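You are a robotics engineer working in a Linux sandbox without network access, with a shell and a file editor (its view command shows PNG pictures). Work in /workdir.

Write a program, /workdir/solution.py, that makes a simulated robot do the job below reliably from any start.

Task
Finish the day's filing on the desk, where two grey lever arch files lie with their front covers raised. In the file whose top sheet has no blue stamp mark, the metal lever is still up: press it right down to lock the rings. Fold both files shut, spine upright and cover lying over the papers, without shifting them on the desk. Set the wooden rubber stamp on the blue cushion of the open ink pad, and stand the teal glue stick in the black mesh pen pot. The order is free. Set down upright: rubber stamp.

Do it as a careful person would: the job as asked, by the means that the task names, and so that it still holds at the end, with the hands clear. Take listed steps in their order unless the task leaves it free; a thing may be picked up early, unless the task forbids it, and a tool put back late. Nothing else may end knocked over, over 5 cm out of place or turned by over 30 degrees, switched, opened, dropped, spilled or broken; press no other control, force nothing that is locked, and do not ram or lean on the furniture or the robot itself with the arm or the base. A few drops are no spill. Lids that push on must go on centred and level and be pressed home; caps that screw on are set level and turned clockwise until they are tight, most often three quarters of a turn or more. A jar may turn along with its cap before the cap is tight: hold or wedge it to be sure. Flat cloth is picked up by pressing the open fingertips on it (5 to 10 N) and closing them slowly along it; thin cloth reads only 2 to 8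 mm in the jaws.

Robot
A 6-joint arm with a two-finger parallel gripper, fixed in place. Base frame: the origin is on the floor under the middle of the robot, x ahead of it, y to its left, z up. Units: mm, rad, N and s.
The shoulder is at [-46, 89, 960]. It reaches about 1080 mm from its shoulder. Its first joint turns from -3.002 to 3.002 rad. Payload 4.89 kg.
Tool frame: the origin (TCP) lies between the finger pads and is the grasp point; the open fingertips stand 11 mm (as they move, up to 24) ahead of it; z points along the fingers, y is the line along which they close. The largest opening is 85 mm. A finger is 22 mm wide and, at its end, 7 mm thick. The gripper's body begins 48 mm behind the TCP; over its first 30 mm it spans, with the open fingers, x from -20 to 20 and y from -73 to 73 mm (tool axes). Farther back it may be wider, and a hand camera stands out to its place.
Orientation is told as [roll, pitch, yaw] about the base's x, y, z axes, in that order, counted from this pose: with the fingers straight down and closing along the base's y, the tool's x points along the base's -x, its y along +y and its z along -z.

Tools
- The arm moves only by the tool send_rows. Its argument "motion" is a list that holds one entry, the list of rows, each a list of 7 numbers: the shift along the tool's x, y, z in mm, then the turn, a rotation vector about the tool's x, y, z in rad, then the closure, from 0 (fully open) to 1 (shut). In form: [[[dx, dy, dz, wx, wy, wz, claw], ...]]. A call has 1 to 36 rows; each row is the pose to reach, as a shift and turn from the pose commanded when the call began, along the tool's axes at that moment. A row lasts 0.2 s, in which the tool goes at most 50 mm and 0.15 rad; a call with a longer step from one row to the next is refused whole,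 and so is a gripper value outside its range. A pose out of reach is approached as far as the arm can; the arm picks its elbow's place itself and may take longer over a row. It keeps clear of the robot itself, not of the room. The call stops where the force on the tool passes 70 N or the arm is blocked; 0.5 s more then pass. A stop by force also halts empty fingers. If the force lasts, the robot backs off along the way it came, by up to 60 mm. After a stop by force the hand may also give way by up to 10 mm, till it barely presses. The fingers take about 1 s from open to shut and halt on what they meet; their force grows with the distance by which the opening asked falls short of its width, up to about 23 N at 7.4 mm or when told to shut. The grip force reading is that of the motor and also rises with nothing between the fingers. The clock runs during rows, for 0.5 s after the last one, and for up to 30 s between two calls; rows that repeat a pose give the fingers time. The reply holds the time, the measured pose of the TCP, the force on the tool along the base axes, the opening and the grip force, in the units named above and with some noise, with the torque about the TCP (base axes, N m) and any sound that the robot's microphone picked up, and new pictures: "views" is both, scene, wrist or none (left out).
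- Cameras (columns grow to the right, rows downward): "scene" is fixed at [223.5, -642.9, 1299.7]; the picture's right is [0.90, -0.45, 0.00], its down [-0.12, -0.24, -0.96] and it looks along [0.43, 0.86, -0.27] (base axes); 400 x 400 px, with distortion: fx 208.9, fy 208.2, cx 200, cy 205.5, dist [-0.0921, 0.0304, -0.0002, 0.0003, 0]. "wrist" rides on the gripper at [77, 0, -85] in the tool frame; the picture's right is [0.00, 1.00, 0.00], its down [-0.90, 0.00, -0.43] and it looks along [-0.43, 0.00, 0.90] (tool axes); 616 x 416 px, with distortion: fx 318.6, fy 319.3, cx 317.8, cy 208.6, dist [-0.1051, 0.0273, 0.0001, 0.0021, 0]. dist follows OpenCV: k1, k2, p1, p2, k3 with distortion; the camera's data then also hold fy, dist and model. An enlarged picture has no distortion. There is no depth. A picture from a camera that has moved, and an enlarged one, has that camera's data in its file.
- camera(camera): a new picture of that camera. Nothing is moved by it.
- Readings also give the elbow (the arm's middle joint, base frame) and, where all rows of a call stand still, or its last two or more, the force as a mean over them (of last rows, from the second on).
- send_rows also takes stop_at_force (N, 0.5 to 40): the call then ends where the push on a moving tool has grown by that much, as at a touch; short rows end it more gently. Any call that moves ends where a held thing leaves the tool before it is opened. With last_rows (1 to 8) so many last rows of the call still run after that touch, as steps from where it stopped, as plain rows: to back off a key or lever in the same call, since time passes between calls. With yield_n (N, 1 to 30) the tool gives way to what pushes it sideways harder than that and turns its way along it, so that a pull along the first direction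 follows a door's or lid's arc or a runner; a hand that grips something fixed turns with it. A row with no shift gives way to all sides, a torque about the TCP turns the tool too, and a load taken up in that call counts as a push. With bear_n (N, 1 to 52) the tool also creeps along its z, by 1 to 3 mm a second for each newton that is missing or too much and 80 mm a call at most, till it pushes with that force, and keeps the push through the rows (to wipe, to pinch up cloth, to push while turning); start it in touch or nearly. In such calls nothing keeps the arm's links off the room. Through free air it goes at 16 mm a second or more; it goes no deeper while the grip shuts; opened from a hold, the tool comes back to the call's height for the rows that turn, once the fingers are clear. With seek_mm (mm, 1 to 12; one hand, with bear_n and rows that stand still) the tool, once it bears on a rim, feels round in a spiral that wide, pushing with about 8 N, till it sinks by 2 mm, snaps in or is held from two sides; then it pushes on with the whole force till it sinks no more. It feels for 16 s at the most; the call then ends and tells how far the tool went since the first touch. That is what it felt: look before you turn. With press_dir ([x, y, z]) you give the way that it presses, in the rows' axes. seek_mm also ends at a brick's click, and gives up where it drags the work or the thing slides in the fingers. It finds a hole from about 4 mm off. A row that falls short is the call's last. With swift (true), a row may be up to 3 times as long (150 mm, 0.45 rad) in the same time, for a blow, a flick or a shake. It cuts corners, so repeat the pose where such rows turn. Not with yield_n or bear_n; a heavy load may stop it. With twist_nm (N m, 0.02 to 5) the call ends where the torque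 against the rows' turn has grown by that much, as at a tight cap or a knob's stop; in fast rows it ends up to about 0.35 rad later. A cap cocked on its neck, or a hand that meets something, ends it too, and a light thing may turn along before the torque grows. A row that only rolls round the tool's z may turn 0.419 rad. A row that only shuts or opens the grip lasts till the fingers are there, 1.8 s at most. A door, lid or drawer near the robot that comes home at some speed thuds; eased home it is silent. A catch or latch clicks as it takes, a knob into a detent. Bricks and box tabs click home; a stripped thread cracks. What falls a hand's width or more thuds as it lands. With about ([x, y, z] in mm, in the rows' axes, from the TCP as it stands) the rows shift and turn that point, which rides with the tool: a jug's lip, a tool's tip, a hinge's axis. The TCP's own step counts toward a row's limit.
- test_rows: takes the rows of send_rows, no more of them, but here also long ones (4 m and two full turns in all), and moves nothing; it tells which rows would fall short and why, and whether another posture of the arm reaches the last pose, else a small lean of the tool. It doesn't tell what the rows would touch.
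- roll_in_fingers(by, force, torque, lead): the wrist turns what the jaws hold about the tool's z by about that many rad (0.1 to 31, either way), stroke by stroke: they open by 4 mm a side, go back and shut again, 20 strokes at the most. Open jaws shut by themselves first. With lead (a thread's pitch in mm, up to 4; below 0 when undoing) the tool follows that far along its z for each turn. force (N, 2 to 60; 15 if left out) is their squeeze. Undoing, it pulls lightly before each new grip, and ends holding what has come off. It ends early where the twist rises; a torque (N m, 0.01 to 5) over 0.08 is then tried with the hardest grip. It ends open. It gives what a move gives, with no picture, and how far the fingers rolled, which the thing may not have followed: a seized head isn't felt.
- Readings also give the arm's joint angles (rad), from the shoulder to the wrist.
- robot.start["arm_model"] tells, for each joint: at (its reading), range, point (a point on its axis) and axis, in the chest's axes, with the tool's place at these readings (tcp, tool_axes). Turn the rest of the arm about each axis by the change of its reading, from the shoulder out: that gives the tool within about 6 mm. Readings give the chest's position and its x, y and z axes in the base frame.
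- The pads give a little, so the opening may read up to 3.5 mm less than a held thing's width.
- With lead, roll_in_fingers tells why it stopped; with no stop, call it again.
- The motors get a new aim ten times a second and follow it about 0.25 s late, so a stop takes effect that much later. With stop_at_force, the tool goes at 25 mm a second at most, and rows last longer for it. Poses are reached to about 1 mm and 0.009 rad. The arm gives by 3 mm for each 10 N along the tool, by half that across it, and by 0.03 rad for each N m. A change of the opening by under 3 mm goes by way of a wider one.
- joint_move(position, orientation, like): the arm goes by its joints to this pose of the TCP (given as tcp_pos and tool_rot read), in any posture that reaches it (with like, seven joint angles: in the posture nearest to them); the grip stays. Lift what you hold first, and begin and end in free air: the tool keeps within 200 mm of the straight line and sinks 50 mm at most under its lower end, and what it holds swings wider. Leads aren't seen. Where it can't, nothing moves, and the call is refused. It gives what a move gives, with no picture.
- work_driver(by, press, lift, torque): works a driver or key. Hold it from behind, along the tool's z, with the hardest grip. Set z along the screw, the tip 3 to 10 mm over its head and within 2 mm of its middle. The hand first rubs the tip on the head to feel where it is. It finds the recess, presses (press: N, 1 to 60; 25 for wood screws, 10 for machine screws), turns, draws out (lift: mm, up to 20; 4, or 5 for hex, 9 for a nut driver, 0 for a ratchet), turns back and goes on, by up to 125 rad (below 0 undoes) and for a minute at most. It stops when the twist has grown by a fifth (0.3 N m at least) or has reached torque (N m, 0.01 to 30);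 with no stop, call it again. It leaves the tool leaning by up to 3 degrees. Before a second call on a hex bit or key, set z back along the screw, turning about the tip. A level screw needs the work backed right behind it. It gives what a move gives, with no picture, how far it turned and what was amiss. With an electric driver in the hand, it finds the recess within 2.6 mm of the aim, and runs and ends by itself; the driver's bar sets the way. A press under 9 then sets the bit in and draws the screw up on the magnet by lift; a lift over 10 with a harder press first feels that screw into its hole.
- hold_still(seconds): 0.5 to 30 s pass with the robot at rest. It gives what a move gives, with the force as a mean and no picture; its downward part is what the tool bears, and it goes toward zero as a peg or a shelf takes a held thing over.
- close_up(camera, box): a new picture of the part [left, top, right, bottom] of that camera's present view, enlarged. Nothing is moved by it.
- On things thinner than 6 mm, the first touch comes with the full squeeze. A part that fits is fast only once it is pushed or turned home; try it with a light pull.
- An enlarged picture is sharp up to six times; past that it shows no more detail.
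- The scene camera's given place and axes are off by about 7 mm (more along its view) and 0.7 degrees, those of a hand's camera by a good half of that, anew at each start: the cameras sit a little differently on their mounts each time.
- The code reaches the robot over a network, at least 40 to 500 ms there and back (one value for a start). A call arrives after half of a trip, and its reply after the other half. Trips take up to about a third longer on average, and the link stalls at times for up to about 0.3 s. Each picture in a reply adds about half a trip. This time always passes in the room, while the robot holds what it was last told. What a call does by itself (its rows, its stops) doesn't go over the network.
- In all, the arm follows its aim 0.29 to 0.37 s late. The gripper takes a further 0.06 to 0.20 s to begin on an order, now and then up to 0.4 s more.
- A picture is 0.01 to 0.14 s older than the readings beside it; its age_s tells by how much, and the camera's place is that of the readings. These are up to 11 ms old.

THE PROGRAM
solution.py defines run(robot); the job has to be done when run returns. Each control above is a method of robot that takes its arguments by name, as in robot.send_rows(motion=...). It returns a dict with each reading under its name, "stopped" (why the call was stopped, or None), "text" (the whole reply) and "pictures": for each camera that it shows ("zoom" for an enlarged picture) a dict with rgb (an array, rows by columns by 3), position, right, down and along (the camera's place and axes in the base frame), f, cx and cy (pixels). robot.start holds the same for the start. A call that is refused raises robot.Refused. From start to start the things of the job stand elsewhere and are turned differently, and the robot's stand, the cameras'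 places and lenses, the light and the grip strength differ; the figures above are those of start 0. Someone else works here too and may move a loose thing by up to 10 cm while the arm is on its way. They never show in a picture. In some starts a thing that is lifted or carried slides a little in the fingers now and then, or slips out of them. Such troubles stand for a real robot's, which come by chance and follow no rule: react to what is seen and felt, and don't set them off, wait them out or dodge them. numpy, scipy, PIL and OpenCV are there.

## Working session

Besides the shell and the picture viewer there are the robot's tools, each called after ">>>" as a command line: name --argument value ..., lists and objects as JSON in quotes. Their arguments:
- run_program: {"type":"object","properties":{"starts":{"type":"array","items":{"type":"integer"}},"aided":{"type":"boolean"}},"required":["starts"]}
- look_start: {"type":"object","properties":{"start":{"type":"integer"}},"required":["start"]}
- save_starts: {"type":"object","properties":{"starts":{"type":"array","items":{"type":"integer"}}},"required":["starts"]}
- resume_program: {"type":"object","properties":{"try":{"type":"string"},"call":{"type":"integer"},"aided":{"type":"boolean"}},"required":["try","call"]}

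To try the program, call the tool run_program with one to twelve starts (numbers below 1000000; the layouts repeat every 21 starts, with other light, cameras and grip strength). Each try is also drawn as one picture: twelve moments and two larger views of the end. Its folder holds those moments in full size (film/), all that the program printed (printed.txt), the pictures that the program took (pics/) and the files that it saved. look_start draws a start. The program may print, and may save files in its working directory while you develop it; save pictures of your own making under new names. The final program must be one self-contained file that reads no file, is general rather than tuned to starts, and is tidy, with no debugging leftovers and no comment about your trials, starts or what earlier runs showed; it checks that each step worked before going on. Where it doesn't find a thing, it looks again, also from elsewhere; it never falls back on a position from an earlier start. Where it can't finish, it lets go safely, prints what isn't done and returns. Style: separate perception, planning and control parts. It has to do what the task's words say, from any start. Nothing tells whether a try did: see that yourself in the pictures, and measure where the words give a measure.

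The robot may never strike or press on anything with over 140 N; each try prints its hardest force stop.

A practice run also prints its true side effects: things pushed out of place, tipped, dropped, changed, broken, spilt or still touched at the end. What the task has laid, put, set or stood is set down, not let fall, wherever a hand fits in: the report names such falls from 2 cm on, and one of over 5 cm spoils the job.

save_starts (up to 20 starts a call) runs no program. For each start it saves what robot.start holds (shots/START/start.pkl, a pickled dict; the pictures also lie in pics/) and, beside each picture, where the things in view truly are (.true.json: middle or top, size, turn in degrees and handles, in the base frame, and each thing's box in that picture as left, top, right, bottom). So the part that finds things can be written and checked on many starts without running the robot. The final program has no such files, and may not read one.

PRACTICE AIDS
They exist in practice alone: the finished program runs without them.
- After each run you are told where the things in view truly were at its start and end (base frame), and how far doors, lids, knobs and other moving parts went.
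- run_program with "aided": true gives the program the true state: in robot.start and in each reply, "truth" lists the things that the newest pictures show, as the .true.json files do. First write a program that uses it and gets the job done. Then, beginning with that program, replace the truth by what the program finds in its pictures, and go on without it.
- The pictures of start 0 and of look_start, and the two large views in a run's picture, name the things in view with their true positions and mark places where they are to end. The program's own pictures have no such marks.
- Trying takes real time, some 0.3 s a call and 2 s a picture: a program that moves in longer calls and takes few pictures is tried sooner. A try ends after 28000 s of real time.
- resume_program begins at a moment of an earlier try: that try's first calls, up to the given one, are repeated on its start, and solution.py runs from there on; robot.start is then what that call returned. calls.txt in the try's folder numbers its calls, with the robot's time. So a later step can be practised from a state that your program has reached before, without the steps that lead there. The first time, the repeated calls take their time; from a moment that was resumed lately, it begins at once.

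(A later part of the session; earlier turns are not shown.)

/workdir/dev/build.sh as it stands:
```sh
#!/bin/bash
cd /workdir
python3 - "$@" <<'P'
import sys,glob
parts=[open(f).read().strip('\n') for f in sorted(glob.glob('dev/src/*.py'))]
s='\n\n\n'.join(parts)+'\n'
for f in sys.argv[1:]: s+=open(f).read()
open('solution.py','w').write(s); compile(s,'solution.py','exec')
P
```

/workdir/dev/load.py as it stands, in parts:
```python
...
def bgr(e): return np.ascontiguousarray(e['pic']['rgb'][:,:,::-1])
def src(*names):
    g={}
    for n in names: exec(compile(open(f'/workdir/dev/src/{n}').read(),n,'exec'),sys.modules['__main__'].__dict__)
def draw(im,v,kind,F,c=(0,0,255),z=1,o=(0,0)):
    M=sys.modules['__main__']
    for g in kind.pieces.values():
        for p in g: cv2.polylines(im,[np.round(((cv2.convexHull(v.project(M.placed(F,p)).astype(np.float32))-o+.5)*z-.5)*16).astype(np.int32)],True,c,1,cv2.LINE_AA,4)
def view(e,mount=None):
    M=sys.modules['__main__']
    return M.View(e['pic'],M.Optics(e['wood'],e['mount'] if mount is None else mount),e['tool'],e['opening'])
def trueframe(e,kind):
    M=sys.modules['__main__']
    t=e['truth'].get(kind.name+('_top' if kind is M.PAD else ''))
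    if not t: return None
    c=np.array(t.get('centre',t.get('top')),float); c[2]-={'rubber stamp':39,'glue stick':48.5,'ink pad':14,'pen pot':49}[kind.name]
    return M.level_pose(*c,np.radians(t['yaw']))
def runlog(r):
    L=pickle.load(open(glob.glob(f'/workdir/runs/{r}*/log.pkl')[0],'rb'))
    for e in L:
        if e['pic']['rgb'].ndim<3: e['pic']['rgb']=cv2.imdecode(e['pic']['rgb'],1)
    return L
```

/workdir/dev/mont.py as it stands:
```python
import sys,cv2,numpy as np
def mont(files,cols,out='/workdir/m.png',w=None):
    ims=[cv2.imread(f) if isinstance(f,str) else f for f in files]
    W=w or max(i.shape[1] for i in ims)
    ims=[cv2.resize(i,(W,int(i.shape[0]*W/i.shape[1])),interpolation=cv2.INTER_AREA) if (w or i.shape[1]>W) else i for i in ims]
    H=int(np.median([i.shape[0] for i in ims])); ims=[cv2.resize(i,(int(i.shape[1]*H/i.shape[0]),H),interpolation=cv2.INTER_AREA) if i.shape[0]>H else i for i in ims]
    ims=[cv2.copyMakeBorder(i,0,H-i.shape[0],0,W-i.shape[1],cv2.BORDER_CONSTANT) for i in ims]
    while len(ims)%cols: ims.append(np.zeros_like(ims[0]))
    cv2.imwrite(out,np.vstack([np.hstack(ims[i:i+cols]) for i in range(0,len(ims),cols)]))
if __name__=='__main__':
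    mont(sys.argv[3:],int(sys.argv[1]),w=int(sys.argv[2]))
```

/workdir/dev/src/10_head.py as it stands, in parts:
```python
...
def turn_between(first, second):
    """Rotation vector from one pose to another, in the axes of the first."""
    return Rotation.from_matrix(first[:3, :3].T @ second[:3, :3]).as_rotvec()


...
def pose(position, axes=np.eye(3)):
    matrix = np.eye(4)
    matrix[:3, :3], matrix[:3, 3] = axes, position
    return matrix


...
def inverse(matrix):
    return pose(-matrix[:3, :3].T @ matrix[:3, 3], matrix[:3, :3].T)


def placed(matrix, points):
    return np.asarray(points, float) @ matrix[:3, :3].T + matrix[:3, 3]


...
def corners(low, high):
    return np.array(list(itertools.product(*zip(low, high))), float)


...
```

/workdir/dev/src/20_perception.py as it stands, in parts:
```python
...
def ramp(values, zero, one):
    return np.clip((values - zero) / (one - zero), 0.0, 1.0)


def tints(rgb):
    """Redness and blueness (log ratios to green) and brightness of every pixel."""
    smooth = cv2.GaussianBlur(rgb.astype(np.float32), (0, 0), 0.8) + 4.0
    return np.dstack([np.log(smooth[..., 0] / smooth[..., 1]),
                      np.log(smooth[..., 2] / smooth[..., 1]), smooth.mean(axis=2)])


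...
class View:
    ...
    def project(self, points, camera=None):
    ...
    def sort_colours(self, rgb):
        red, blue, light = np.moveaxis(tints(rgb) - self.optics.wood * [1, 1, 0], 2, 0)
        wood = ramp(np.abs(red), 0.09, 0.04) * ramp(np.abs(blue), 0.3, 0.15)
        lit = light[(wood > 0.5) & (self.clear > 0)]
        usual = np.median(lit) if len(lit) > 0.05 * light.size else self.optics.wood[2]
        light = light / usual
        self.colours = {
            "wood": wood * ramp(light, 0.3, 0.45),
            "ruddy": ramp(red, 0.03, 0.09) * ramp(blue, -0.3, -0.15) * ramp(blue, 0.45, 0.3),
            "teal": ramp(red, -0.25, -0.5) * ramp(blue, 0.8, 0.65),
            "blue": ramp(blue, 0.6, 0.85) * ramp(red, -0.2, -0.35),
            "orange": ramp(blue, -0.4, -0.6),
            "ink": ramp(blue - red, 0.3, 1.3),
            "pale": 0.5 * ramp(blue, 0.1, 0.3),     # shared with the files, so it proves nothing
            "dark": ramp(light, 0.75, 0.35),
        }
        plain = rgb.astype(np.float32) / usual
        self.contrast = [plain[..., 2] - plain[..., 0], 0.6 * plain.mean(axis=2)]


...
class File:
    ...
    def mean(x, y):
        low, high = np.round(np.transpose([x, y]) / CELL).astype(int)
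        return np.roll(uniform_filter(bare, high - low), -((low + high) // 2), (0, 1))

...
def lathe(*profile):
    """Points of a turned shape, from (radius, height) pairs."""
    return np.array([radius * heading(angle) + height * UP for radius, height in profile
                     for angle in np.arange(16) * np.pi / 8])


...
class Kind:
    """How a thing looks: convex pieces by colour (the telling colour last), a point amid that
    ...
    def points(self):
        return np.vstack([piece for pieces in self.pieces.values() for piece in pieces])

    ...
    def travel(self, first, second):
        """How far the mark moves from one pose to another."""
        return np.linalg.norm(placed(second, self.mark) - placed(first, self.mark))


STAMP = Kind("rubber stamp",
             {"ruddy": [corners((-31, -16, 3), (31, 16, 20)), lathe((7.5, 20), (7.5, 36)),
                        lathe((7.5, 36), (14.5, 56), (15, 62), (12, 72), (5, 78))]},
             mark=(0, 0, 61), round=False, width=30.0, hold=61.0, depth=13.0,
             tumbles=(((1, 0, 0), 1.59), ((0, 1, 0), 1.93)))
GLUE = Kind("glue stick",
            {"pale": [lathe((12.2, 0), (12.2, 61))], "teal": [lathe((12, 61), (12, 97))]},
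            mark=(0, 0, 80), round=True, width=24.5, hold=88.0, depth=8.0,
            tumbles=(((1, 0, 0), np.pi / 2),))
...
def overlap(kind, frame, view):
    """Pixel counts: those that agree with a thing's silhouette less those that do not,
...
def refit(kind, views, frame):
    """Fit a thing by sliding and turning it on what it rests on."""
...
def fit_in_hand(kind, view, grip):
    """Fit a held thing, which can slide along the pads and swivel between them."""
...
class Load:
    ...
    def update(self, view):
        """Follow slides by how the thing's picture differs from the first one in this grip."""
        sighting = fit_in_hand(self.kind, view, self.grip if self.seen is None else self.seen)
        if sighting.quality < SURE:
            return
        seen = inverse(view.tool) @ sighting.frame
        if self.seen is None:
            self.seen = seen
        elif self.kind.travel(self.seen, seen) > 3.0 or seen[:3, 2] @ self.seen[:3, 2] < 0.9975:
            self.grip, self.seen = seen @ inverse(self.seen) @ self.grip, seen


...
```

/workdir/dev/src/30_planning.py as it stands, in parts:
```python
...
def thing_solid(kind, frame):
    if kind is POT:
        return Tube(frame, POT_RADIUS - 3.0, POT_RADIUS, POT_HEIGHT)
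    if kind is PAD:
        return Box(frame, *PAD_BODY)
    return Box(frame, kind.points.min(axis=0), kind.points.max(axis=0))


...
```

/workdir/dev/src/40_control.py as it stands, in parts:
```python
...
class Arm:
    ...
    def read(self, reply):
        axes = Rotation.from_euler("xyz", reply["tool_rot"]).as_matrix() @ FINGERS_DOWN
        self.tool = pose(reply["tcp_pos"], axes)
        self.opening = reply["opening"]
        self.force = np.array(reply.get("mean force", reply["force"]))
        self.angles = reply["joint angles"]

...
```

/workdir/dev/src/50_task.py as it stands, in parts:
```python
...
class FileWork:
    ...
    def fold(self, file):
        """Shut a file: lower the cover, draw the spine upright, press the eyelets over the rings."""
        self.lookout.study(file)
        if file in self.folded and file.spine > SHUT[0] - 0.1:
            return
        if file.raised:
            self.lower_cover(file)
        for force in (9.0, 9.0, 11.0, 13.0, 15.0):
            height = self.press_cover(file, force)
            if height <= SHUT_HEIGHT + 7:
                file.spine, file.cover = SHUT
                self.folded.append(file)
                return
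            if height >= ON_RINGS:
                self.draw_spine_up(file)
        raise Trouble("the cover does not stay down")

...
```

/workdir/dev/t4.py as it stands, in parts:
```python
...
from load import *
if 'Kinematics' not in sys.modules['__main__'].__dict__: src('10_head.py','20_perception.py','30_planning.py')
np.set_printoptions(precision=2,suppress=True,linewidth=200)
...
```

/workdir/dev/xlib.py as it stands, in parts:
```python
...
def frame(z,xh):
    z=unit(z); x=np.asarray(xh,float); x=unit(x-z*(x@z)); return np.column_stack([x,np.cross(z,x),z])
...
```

View /workdir/runs/016_start1/film.png

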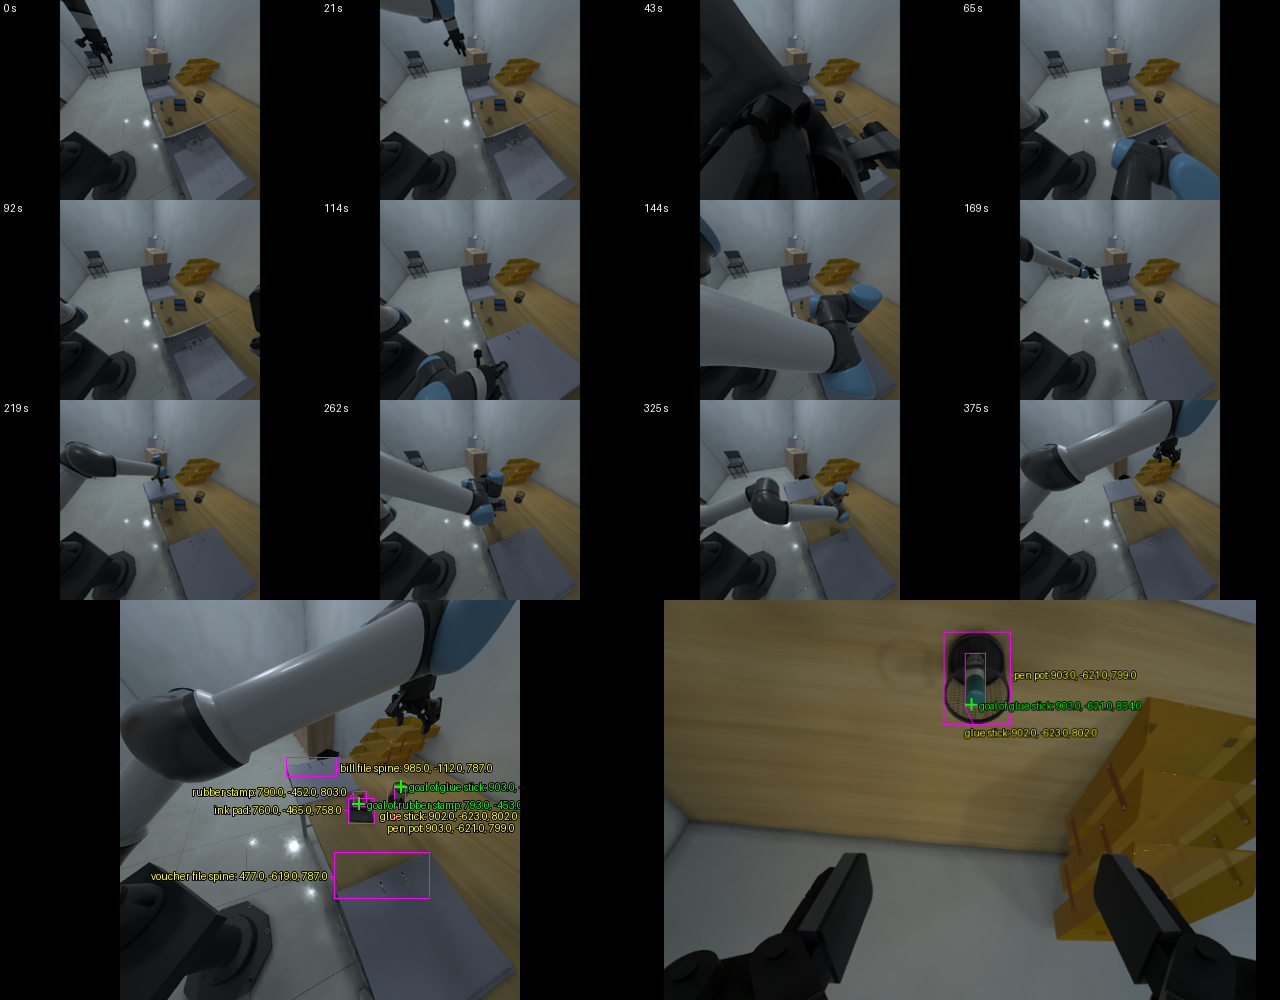

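```bash
cd /workdir; ls -la runs/016_start1/log.pkl; for s in 6 1 5; do echo == $s; grep -E "fit [0-9]{2}|fit 8|height|TROUBLE|in hand|grip |stop:|heard|opening|rest" runs/016_start$s/trace.txt | sed 's/stopped in row/r/; s/the force on the tool changed by as much a*//' | cut -c1-190; done
```

```text
-rw-r--r-- 1 agent agent 3803414 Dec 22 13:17 runs/016_start1/log.pkl
== 6
[33 41s]   fit 8 [ 404.4 -685.3  751. ] [-45.1   0.1 107.8] [ 889.7 -197.9  751.3] [-44.9   0.1 108.4] [0.99 0.92] [-1.27  1.46  2.5 ]
[43 60s]   rest [ 0.05 -0.26 -0.18]
[46 69s]   rest [-0.52 -0.85  4.32]
[54 79s]   rest [-0.15  0.01 -0.06]
[57 88s]   rest [-0.1  -0.26 -0.09]
[78 134s]    stop: r 10:  [ 316.7 -780.9  848.5] [-1.1, 0.3, 1.5]
[79 135s]   height 72.3
[84 142s]    stop: r 13:  [ 417.5 -680.5  844.5] [0.6, -0.2, 1.1]
[91 155s]    stop: r 20:  [ 316.1 -780.5  818. ] [0.4, 0.5, 0.8]
[92 156s]   height 41.8
[112 200s]    stop: r 10:  [ 802.7 -294.5  847.7] [0.6, -0.4, 1.2]
[113 202s]   height 71.2
[118 209s]    stop: r 13:  [ 903.4 -192.7  844.6] [-0.1, 0.0, 0.3]
[125 220s]    stop: r 15:  [ 802.5 -295.5  835.5] [-0.4, 0.2, 1.2]
[126 223s]    stop: r 9:  [ 801.2 -297.4  828.6] [0.0, -1.7, 1.0]
[128 226s]    stop: r 7:  [ 804.6 -294.   829. ] [0.1, 0.0, 0.0]
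[129 227s]   height 52.5
[134 234s]    stop: r 17:  [ 802.6 -295.   828.7] [-0.4, 0.0, 0.3]
[135 237s]    stop: r 11:  [ 799.5 -298.9  817.4] [-1.3, -1.3, 2.6]
[137 240s]    stop: r 9:  [ 802.4 -294.3  819.1] [0.1, 0.0, 1.4]
[138 242s]   height 42.6
[164 272s]    opening 31.1 tilt 0.0
[165 272s]    in hand q0.79 s1.3 hold[ 0.81  0.04 14.36] turn[-2.12  3.96 -2.87] centre[ 419.56 -524.16  783.71] [ 422.2 -525.7  744.8] y119 t4 true [418.0, -524.0, 789.0] y115.0 t0
[165 272s]    grip kept centre [ 418.29 -523.44  789.  ] [ 418.3 -523.3  750. ] y122 t0
[170 280s]    in hand q0.85 s1.3 hold[-0.82  0.02 13.5 ] turn[ 0.58 -1.   -1.2 ] centre[ 590.92 -537.52  828.34] [ 590.6 -539.7  789.4] y49 t3 true [591.0, -535.0, 833.0] y46.0 t0
[170 280s]    grip kept centre [ 591.37 -534.92  832.8 ] [ 591.5 -534.9  793.8] y53 t0
[174 282s]    in hand q0.84 s1.3 hold[-0.43 -0.05 12.4 ] turn[ 0.3  -0.52 -1.63] centre[ 591.94 -533.39  829.25] [ 591.3 -535.9  790.3] y44 t4 true [592.0, -531.0, 833.0] y41.0 t0
[174 282s]    grip kept centre [ 592.62 -531.03  832.6 ] [ 592.7 -531.   793.6] y48 t0
[177 287s]     stop: r 9:  [ 592.4 -531.7  834.2] [0.2, 0.1, 0.1]
[206 324s]    opening 24.7 tilt 20.0
[207 324s]    in hand q0.91 s0.9 hold[-0.3  -0.7  17.43] turn[ 4.22  7.41 -0.34] centre[ 500.59 -506.46  797.33] [ 494.3 -503.   749.4] y-0 t9 true [507.0, -511.0, 799.0] y172.0 t0
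[207 324s]    grip kept centre [ 506.05 -510.41  798.5 ] [ 506.  -510.5  750. ] y-0 t0
[212 332s]    in hand q0.92 s0.9 hold[-0.85 -0.62 18.81] turn[ 0.96  1.7  -0.07] centre[ 731.54 -628.64  910.07] [ 723.8 -624.3  862.4] y-0 t10 true [739.0, -634.0, 909.0] y175.0 t0
[212 332s]    grip kept centre [ 738.25 -633.21  912.5 ] [ 738.2 -633.3  864. ] y-0 t0
[215 340s]     stop: r 7:  [ 733.8 -630.9  860.1] [0.6, -0.3, 0.8]
== 1
[33 38s]   fit 8 [ 475.  -616.2  750.9] [-44.8  -0.  107.8] [ 983.5 -106.2  751.2] [-44.9   0.  108.1] [0.94 0.9 ] [-4.96  2.08  7.88]
[43 58s]   rest [-0.04 -0.07  0.22]
[46 66s]   rest [ 0.67 -0.06  4.15]
[54 76s]   rest [-0.01  0.54  0.07]
[57 85s]   rest [-0.13  0.18  0.16]
[78 131s]    stop: r 10:  [ 387.5 -712.6  848.7] [0.0, 0.1, -0.3]
[79 132s]   height 72.3
[84 139s]    stop: r 13:  [ 489.3 -611.   844.5] [-0.1, 0.8, 0.5]
[91 152s]    stop: r 20:  [ 388.  -712.9  817.6] [0.5, -1.1, 0.5]
[92 154s]   height 41.2
[112 199s]    stop: r 10:  [ 897.5 -203.6  848. ] [0.3, 0.8, 0.9]
[113 200s]   height 71.6
[118 208s]    stop: r 13:  [993.4 -96.1 845.5] [0.6, 0.5, 0.2]
[125 219s]    stop: r 15:  [ 897.8 -204.   834.3] [0.0, -0.3, 0.3]
[126 223s]    stop: r 13:  [ 894.1 -208.1  818.3] [-0.6, 0.2, 1.6]
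[128 226s]    stop: r 9:  [ 898.3 -204.1  819.8] [0.4, -0.3, 0.8]
[129 228s]   height 43.4
[155 260s]    opening 30.8 tilt 0.0
[156 260s]    in hand q0.81 s1.3 hold[ 0.68  0.25 14.1 ] turn[-2.19  2.56 -2.85] centre[ 544.67 -434.29  784.74] [ 545.9 -436.2  745.8] y82 t3 true [543.0, -433.0, 789.0] y78.0 t0
[156 260s]    grip kept centre [ 543.8  -433.41  789.  ] [ 543.7 -433.4  750. ] y84 t0
[161 266s]    in hand q0.84 s1.3 hold[-0.44  0.45 14.14] turn[-0.38  0.41 -1.25] centre[ 794.09 -457.13  828.9 ] [ 796.3 -458.4  790. ] y106 t4 true [791.0, -456.0, 833.0] y104.0 t0
[161 266s]    grip kept centre [ 791.67 -456.23  833.2 ] [ 791.6 -456.2  794.2] y111 t0
[164 272s]     stop: r 9:  [ 791.3 -452.3  835. ] [0.2, 0.6, 0.5]
[193 310s]    opening 24.9 tilt 53.0
[194 310s]    in hand q0.94 s0.9 hold[-0.46 -0.37 17.17] turn[-2.45 -9.3   0.12] centre[ 660.68 -318.36  797.59] [ 668.5 -320.6  749.8] y0 t10 true [653.0, -317.0, 799.0] y161.0 t0
[194 310s]    grip kept centre [ 653.19 -316.77  798.5 ] [ 653.2 -316.9  750. ] y-0 t0
[199 320s]    in hand q0.93 s0.9 hold[-1.35 -0.22 18.04] turn[-0.21 -0.81 -0.57] centre[ 910.94 -624.19  910.95] [ 919.4 -626.6  863.3] y-0 t10 true [903.0, -622.0, 913.0] y161.0 t0
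[199 320s]    grip kept centre [ 902.79 -622.27  913.  ] [ 902.8 -622.4  864.5] y-0 t0
[202 328s]     stop: r 9:  [ 890.3 -619.   851.4] [-0.1, -0.1, 1.0]
== 5
[33 44s]   fit 8 [ 402.4 -686.4  751.1] [-45.1   0.1 107.8] [ 894.6 -192.6  751.1] [-44.9   0.1 108.5] [0.98 0.92] [-2.87 -4.23  1.71]
[43 65s]   rest [ 0.31 -0.17 -0.12]
[46 74s]   rest [0.7  0.17 4.12]
[54 84s]   rest [-0.04  0.06  0.25]
[57 94s]   rest [-0.17  0.1   0.11]
[78 142s]    stop: r 10:  [ 314.5 -782.5  848.7] [0.1, 0.1, -0.2]
[79 143s]   height 72.4
[84 151s]    stop: r 13:  [ 415.6 -681.8  844.6] [-0.6, 0.0, 0.5]
[91 164s]    stop: r 20:  [ 315.  -783.1  817.5] [0.2, -0.9, 1.4]
[92 166s]   height 41.2
[112 214s]    stop: r 10:  [ 808.  -290.3  847.8] [0.7, -0.2, 1.1]
[113 215s]   height 71.3
[118 223s]    stop: r 13:  [ 908.9 -188.6  844.7] [0.3, 0.1, 0.3]
[125 235s]    stop: r 15:  [ 807.  -290.4  834.3] [0.7, -0.6, -0.3]
[126 237s]    stop: r 8:  [ 805.3 -291.8  827.7] [-1.5, -1.4, 2.3]
[128 241s]    stop: r 7:  [ 808.7 -289.8  827.7] [0.7, -0.4, 1.0]
[129 242s]   height 51.2
[134 250s]    stop: r 20:  [ 808.2 -289.4  818.4] [-0.3, -0.4, 1.4]
[135 252s]   height 41.9
[162 292s]    opening 30.9 tilt 29.0
[163 292s]    in hand q0.86 s1.0 hold[-2.24  0.69 11.4 ] turn[-0.35  0.69 -3.44] centre[ 516.05 -414.61  785.73] [ 516.6 -414.5  746.7] y157 t1 true [518.0, -414.0, 789.0] y-21.0 t0
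[163 292s]    grip kept centre [ 516.47 -413.88  789.  ] [ 516.5 -413.8  750. ] y161 t0
[168 303s]    in hand q0.85 s1.0 hold[-4.05  1.47 13.67] turn[-0.11  0.2  -0.56] centre[ 709.23 -722.86  826.68] [ 709.9 -723.2  787.7] y122 t1 true [712.0, -723.0, 833.0] y-56.0 t0
[168 303s]    grip SLID centre [ 709.98 -722.5   829.96] [ 710.2 -722.6  791. ] y125 t0
[171 308s]     stop: r 10:  [ 707.8 -719.1  833. ] [-0.2, -0.4, 0.2]
[200 348s]    opening 25.1 tilt 0.0
[201 348s]    in hand q0.95 s0.9 hold[ 0.43 -0.29 16.89] turn[-2.02 -2.02  0.34] centre[ 586.79 -374.74  796.66] [ 588.4 -376.5  748.2] y0 t3 true [587.0, -373.0, 799.0] y-78.0 t1
[201 348s]    grip kept centre [ 585.33 -372.87  798.5 ] [ 585.2 -373.   750. ] y-0 t0
[206 356s]    in hand q0.96 s0.9 hold[ 0.18 -0.61 17.13] turn[0.18 0.18 0.23] centre[ 566.34 -558.96  910.31] [ 567.4 -560.9  861.9] y-15 t3 true [567.0, -557.0, 913.0] y-89.0 t1
[206 356s]    grip kept centre [ 565.66 -556.55  912.4 ] [ 565.6 -556.6  863.9] y-15 t0
[209 365s]     stop: r 10:  [ 568.1 -559.3  856.9] [0.0, -0.7, 0.2]
```

```bash
cd /workdir/dev; cat > t6.py <<'P'
from load import *
src('10_head.py','20_perception.py')
ims=[]
for r,kind,calls in (('016_start6',STAMP,None),('016_start6',GLUE,None),('016_start1',GLUE,None),('016_start5',STAMP,None)):
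    L=runlog(r); idx=[i for i,e in enumerate(L) if e['held']==kind.name]
    for i in (idx[0]-2,idx[0]-1,idx[0]):
        e=L[i]; v=view(e); F=trueframe(e,kind)
        p=v.project(placed(F,kind.points)); c=(p.min(0)+p.max(0))/2; o=np.round(c-[70,80]).astype(int); o=np.clip(o,0,[616-140,416-160])
        im=bgr(e)[o[1]:o[1]+160,o[0]:o[0]+140]; im=cv2.convertScaleAbs(im,alpha=150/im.mean()*0.8)
        im=cv2.resize(im,None,fx=2.2,fy=2.2,interpolation=cv2.INTER_CUBIC); draw(im,v,kind,F,(0,0,255),2.2,o); ims.append(im)
mont(ims,6)
P
python3 t6.py
```

```text
(no output)
```

View /workdir/m.png

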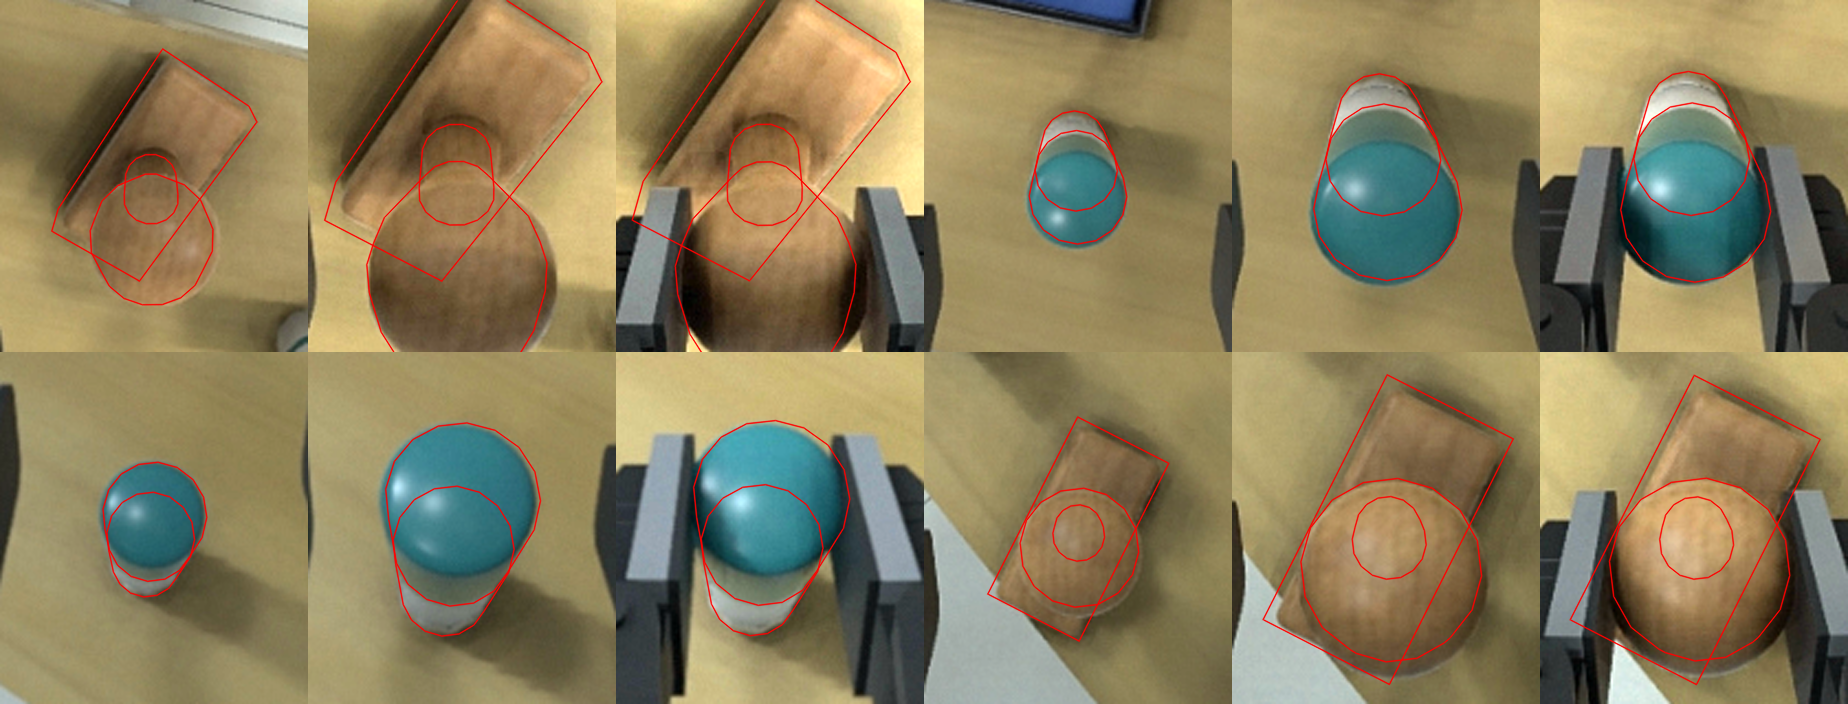

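```bash
cd /workdir/dev; cat > t7.py <<'P'
from load import *
src('10_head.py','20_perception.py')
np.set_printoptions(precision=2,suppress=True,linewidth=200)
D=[]
for r in ('016_start6','016_start1','016_start5'):
    for e in runlog(r):
        if not e['things'] or e['held'] or STAMP.name not in e['things']: continue
        v=view(e); F=trueframe(e,STAMP); a,seen,whole=overlap(STAMP,F,v)
        if seen>0.9*whole and a>0.3*seen: D.append((v,F))
print(len(D))
def kind(p):
    a,b,lo,hi,r,n,top,w=p
    return Kind('s',{'ruddy':[corners((-a,-b,lo),(a,b,hi)),lathe((n,hi),(n,36)),lathe((n,36),(w,50),(r,58),(r,64),(0.8*r,top-5.5),(5,top))]},mark=(0,0,61),round=False)
def ev(k):
    S=[refit(k,[v],F) for v,F in D]
    E=np.array([[*(s.frame[:2,3]-F[:2,3]),np.degrees(turn_between(F,s.frame)[2]),s.quality] for s,(v,F) in zip(S,D)])
    return S,E
S,E=ev(STAMP); print('old rms',np.sqrt((E**2).mean(0)),np.abs(E).max(0))
p=np.array([30,15,5,20,15.5,7.5,78,12.5])
for it in range(2):
    S,E=ev(kind(p)); print(p,'rms',np.sqrt((E**2).mean(0)),np.abs(E).max(0))
    sz=[overlap(kind(p),F,v)[1] for v,F in D]
    fr=[pose(s.frame[:3,3],F[:3,:3]) for s,(v,F) in zip(S,D)]
    f=lambda q:-sum(overlap(kind(q),F,v)[0]/z for (v,_),F,z in zip(D,fr,sz))/len(D)+0.0005*np.sum((q-p)**2)
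    p=minimize(f,p,method='Nelder-Mead',options=dict(initial_simplex=np.vstack([p,p+np.eye(8)*1.5]),maxfev=300)).x
S,E=ev(kind(p)); print(p,'rms',np.sqrt((E**2).mean(0)),np.abs(E).max(0)); print(E[:,2].round())
P
time python3 t7.py
```

```text
38
old rms [1.41 1.25 7.16 0.65] [ 3.73  2.99 15.44  0.79]
[30.  15.   5.  20.  15.5  7.5 78.  12.5] rms [1.25 0.73 4.93 0.72] [ 2.5   2.16 11.13  0.87]
[29.01 13.13  5.34 17.72 14.88  7.17 76.44 12.48] rms [1.23 0.59 1.58 0.89] [2.25 1.39 4.59 0.96]
[28.99 13.07  6.07 16.45 14.91  7.14 76.03 12.3 ] rms [1.28 0.61 1.48 0.9 ] [2.34 1.46 4.15 0.97]
[-0. -1. -2. -1.  0.  0.  0.  1.  1. -4.  4. -0. -0. -2. -1. -1.  0. -0.  2.  0.  0.  0.  1.  0.  3. -2. -2. -0. -0. -0.  0.  0.  1. -4. -1. -1. -0.  0.]
real	0m20.794s
user	0m20.304s
sys	0m0.688s
```

```bash
cd /workdir/dev; python3 - <<'P'
def sub(f,a,b):
    p='src/'+f; s=open(p).read(); assert s.count(a)==1,(f,a,s.count(a)); open(p,'w').write(s.replace(a,b))
sub('20_perception.py','''[corners((-31, -16, 3), (31, 16, 20)), lathe((7.5, 20), (7.5, 36)),
                        lathe((7.5, 36), (14.5, 56), (15, 62), (12, 72), (5, 78))]},''','''[corners((-29, -13.5, 5.5), (29, 13.5, 17)), lathe((7.2, 17), (7.2, 36)),
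                        lathe((7.2, 36), (12.3, 50), (15, 58), (15, 64), (12, 71), (5, 76.5))]},''')
sub('30_planning.py','kind.points.min(axis=0), kind.points.max(axis=0))','kind.points.min(axis=0) - 3.0, kind.points.max(axis=0) + 3.0)')
sub('20_perception.py','self.kind.travel(self.seen, seen) > 3.0','self.kind.travel(self.seen, seen) > 4.0')
sub('50_task.py','(9.0, 9.0, 11.0, 13.0, 15.0)','(11.0, 11.0, 12.0, 14.0, 16.0)')
P
cat > t8.py <<'P'
from load import *
src('10_head.py','20_perception.py')
np.set_printoptions(precision=2,suppress=True,linewidth=200)
Ls=[e for r in ('016_start6','016_start1','016_start5') for e in runlog(r) if e['things'] and GLUE.name in e['things']]
def teal(e,mode):
    red,blue,light=np.moveaxis(tints(e['pic']['rgb'])-e['wood']*[1,1,0],2,0)
    if mode==0: return ramp(red,-.25,-.5)*ramp(blue,.8,.65)
    if mode==1: return ramp(red+0.4*blue,-.05,-.25)*ramp(blue,.8,.65)
    if mode==2: return ramp(red+0.4*blue,-.04,-.14)*ramp(blue,.8,.65)
    if mode==3: return 0.5*(ramp(red+0.4*blue,-.04,-.12)+ramp(red,-.4,-.7))*ramp(blue,.8,.65)
for mode in range(4):
    E=[];H=[]
    for e in Ls:
        v=view(e); v.colours['teal']=teal(e,mode); F=trueframe(e,GLUE)
        if e['held']==GLUE.name:
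            s=fit_in_hand(GLUE,v,inverse(v.tool)@F); H.append([np.degrees(np.arccos(s.frame[2,2])),GLUE.travel(F,s.frame),s.quality]); continue
        a,seen,whole=overlap(GLUE,F,v)
        if seen>0.9*whole and a>0.2*seen:
            s=refit(GLUE,[v],F); E.append([*(s.frame[:2,3]-F[:2,3]),s.quality])
    E=np.array(E); print(mode,len(E),np.sqrt((E**2).mean(0)),np.abs(E).max(0),E[:,2].min().round(2)); print(np.array(H).T)
ims=[]
for e in Ls:
    if e['held']==STAMP.name:
        v=view(e); F=trueframe(e,STAMP); s=fit_in_hand(STAMP,v,inverse(v.tool)@F); print('stamp',np.degrees(turn_between(F,s.frame)),STAMP.travel(F,s.frame).round(1),s.quality.round(2))
for e in Ls[::9][:6]: ims.append(np.hstack([bgr(e),cv2.cvtColor((teal(e,3)*255).astype(np.uint8),cv2.COLOR_GRAY2BGR)]))
mont(ims,2,w=800)
P
time python3 t8.py
```

```text
0 41 [1.52 0.88 0.73] [3.7  2.66 0.89] 0.3
[[9.03 9.62 9.82 9.95 2.36 1.27]
 [3.26 3.72 3.4  3.24 3.1  3.27]
 [0.91 0.92 0.95 0.92 0.95 0.94]]
1 42 [1.29 0.6  0.86] [2.4  1.27 0.97] 0.47
[[2.52 1.12 3.58 2.43 2.15 0.4 ]
 [1.43 1.67 1.24 0.82 2.33 2.81]
 [0.9  0.89 0.84 0.82 0.97 0.96]]
2 42 [1.34 0.61 0.93] [2.66 1.27 1.  ] 0.7
[[1.64 0.35 1.16 1.57 1.87 0.69]
 [1.19 1.49 1.31 0.44 2.09 2.38]
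 [0.97 0.96 0.92 0.92 0.98 0.97]]
3 41 [1.34 0.6  0.69] [2.64 1.27 0.87] 0.41
[[2.18 1.17 2.14 2.17 2.45 1.35]
 [1.26 1.5  1.34 0.88 3.1  3.35]
 [0.75 0.74 0.75 0.74 0.87 0.85]]
stamp [-0.6   0.86 -3.64] 2.0 0.83
stamp [-0.26  0.39 -0.56] 1.3 0.94
stamp [-0.13  0.2  -0.06] 0.8 0.94
stamp [-0.07  0.07 -0.99] 0.8 0.85
stamp [-0.59  0.56 -0.85] 0.6 0.92
stamp [ 0.59 -1.16  0.18] 1.5 0.94
stamp [ 0.3  -0.59 -0.1 ] 1.4 0.91
real	0m9.338s
user	0m9.414s
sys	0m0.124s
```

View /workdir/m.png

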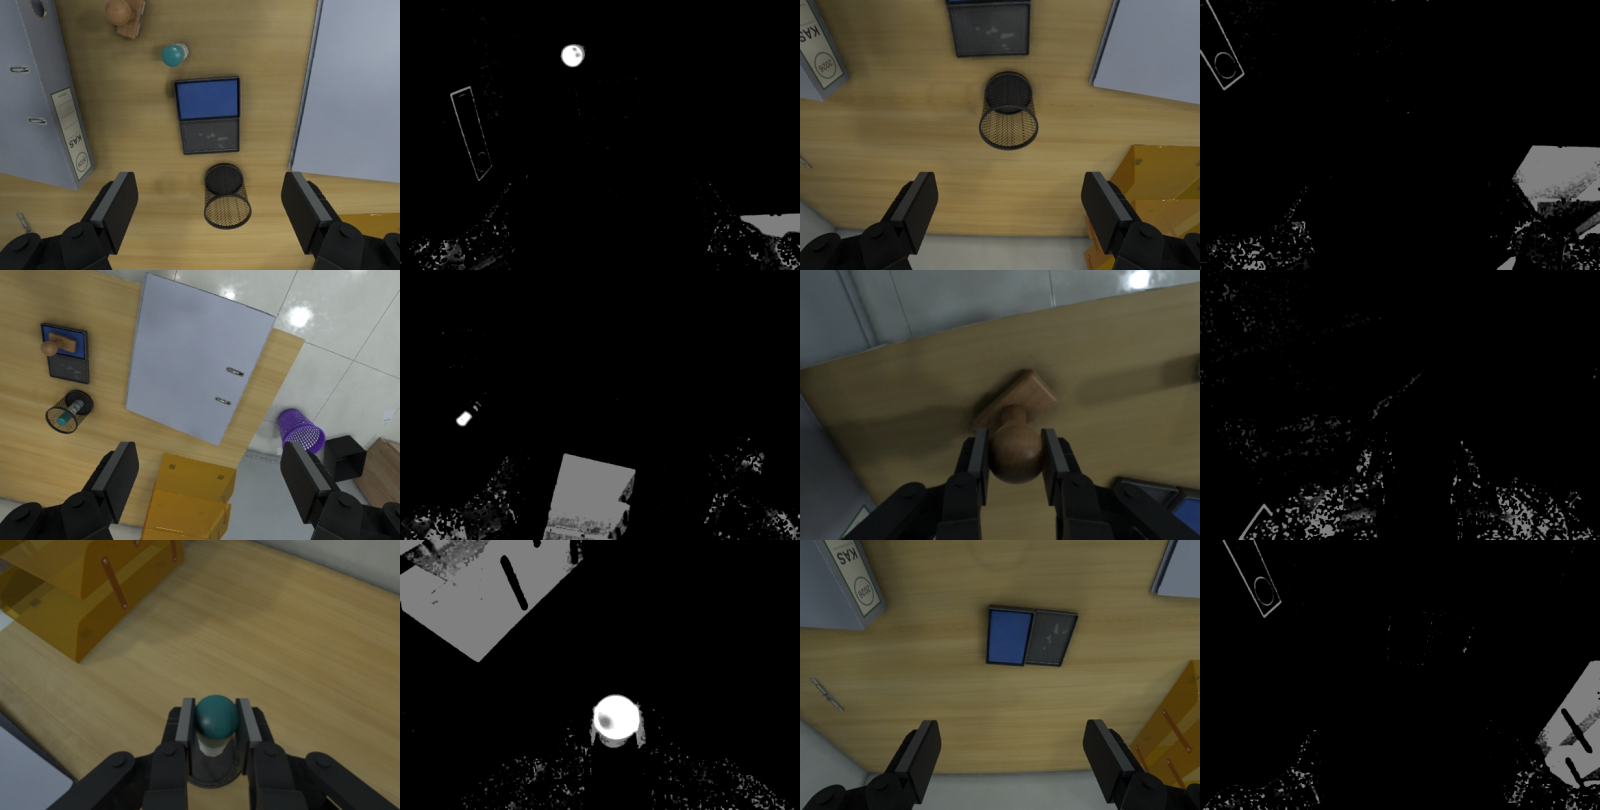

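```bash
cd /workdir/dev; python3 - <<'P'
def sub(f,a,b):
    p='src/'+f; s=open(p).read(); assert s.count(a)==1,(f,a,s.count(a)); open(p,'w').write(s.replace(a,b))
sub('20_perception.py','ramp(red, -0.25, -0.5) * ramp(blue, 0.8, 0.65)','ramp(red + 0.4 * np.abs(blue), -0.06, -0.18) * ramp(blue, 0.8, 0.65)')
s=open('t8.py').read().replace("for mode in range(4):","for mode in [0]:").replace("v.colours['teal']=teal(e,mode); ","").replace("teal(e,3)","view(e).colours['teal']"); open('t8.py','w').write(s)
P
python3 t8.py | head -4; cat t3.py | head -40; ls ../runs/014_start*/log.pkl
```

```text
0 42 [1.3  0.61 0.9 ] [2.44 1.26 0.99] 0.59
[[1.97 0.63 1.99 2.02 1.93 0.28]
 [1.35 1.62 1.08 0.68 2.21 2.36]
 [0.96 0.94 0.86 0.86 0.97 0.97]]
import sys,time; sys.path.insert(0,'/workdir/dev')
from load import *
src('10_head.py','20_perception.py')
np.set_printoptions(precision=2,suppress=True,linewidth=200)
def draw(im,v,kind,F,c=(0,0,255),z=1,o=(0,0)):
    for g in kind.pieces.values():
        for p in g: cv2.polylines(im,[np.round(((cv2.convexHull(v.project(placed(F,p)).astype(np.float32))-o+.5)*z-.5)*16).astype(np.int32)],True,c,1,cv2.LINE_AA,4)
ims=[]
for s in (0,1,12,13,24,28):
    log,t=load(s); op=Optics(desk_tint(log[0]['pic']['rgb']))
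    V=[View(e['pic'],op,e['tool'],e['opening']) for e in log]
    an=bearing(t['bill file spine']['axis'])
    files=spot_files(V,an); files,q=fit_files(V,files,calibrate=True)
    V=[View(e['pic'],op,e['tool'],e['opening']) for e in log]
    t0=time.time(); desk=measure_desk(V,an)
    print(s,q,[ink_area(V[4:],f) for f in files],[placed(inverse(desk.frame),f.frame[:3,3])[:2] for f in files],desk.low,desk.high,desk.trays,round(time.time()-t0,1))
    places=placed(desk.frame,grid(desk.low,desk.high,5.0).reshape(-1,3))
    for f in files:
        L=placed(inverse(f.frame),places); places=places[(abs(L[:,0])>175)|(L[:,1]>70)|(L[:,1]<-281)]
    U=V[:4]; im=cv2.convertScaleAbs(bgr(log[2]),alpha=1.5); im[V[2].clear==0]+=np.uint8([0,30,0]); out=''
    for kind,n in ((PAD,'ink pad_top'),(POT,'pen pot'),(STAMP,'rubber stamp'),(GLUE,'glue stick')):
        t0=time.time(); S=search(kind,U,places); F=S.frame
        if kind is PAD:
            F=with_lid_ahead(U,F); pad=placed(F,corners((-56,-37,0),(56,110,16)))
            U=[v.without([pad]) for v in U]
        else: U=V[:4]
        out+=f" | {n[:5]} {F[:2,3]-t[n].get('centre',t[n].get('top'))[:2]} y{(np.degrees(bearing(F[:3,0]))-t[n]['yaw']+90)%180-90:.0f} up{F[2,2]:.1f} q{S.quality:.2f} {time.time()-t0:.1f}s"
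        draw(im,V[2],kind,F)
    print(out); ims.append(im)
mont(ims,3)
../runs/014_start0/log.pkl
../runs/014_start1/log.pkl
../runs/014_start12/log.pkl
../runs/014_start13/log.pkl
../runs/014_start24/log.pkl
../runs/014_start28/log.pkl
```

```bash
cd /workdir; dev/build.sh dev/dbg.py
```

```text
(no output)
```

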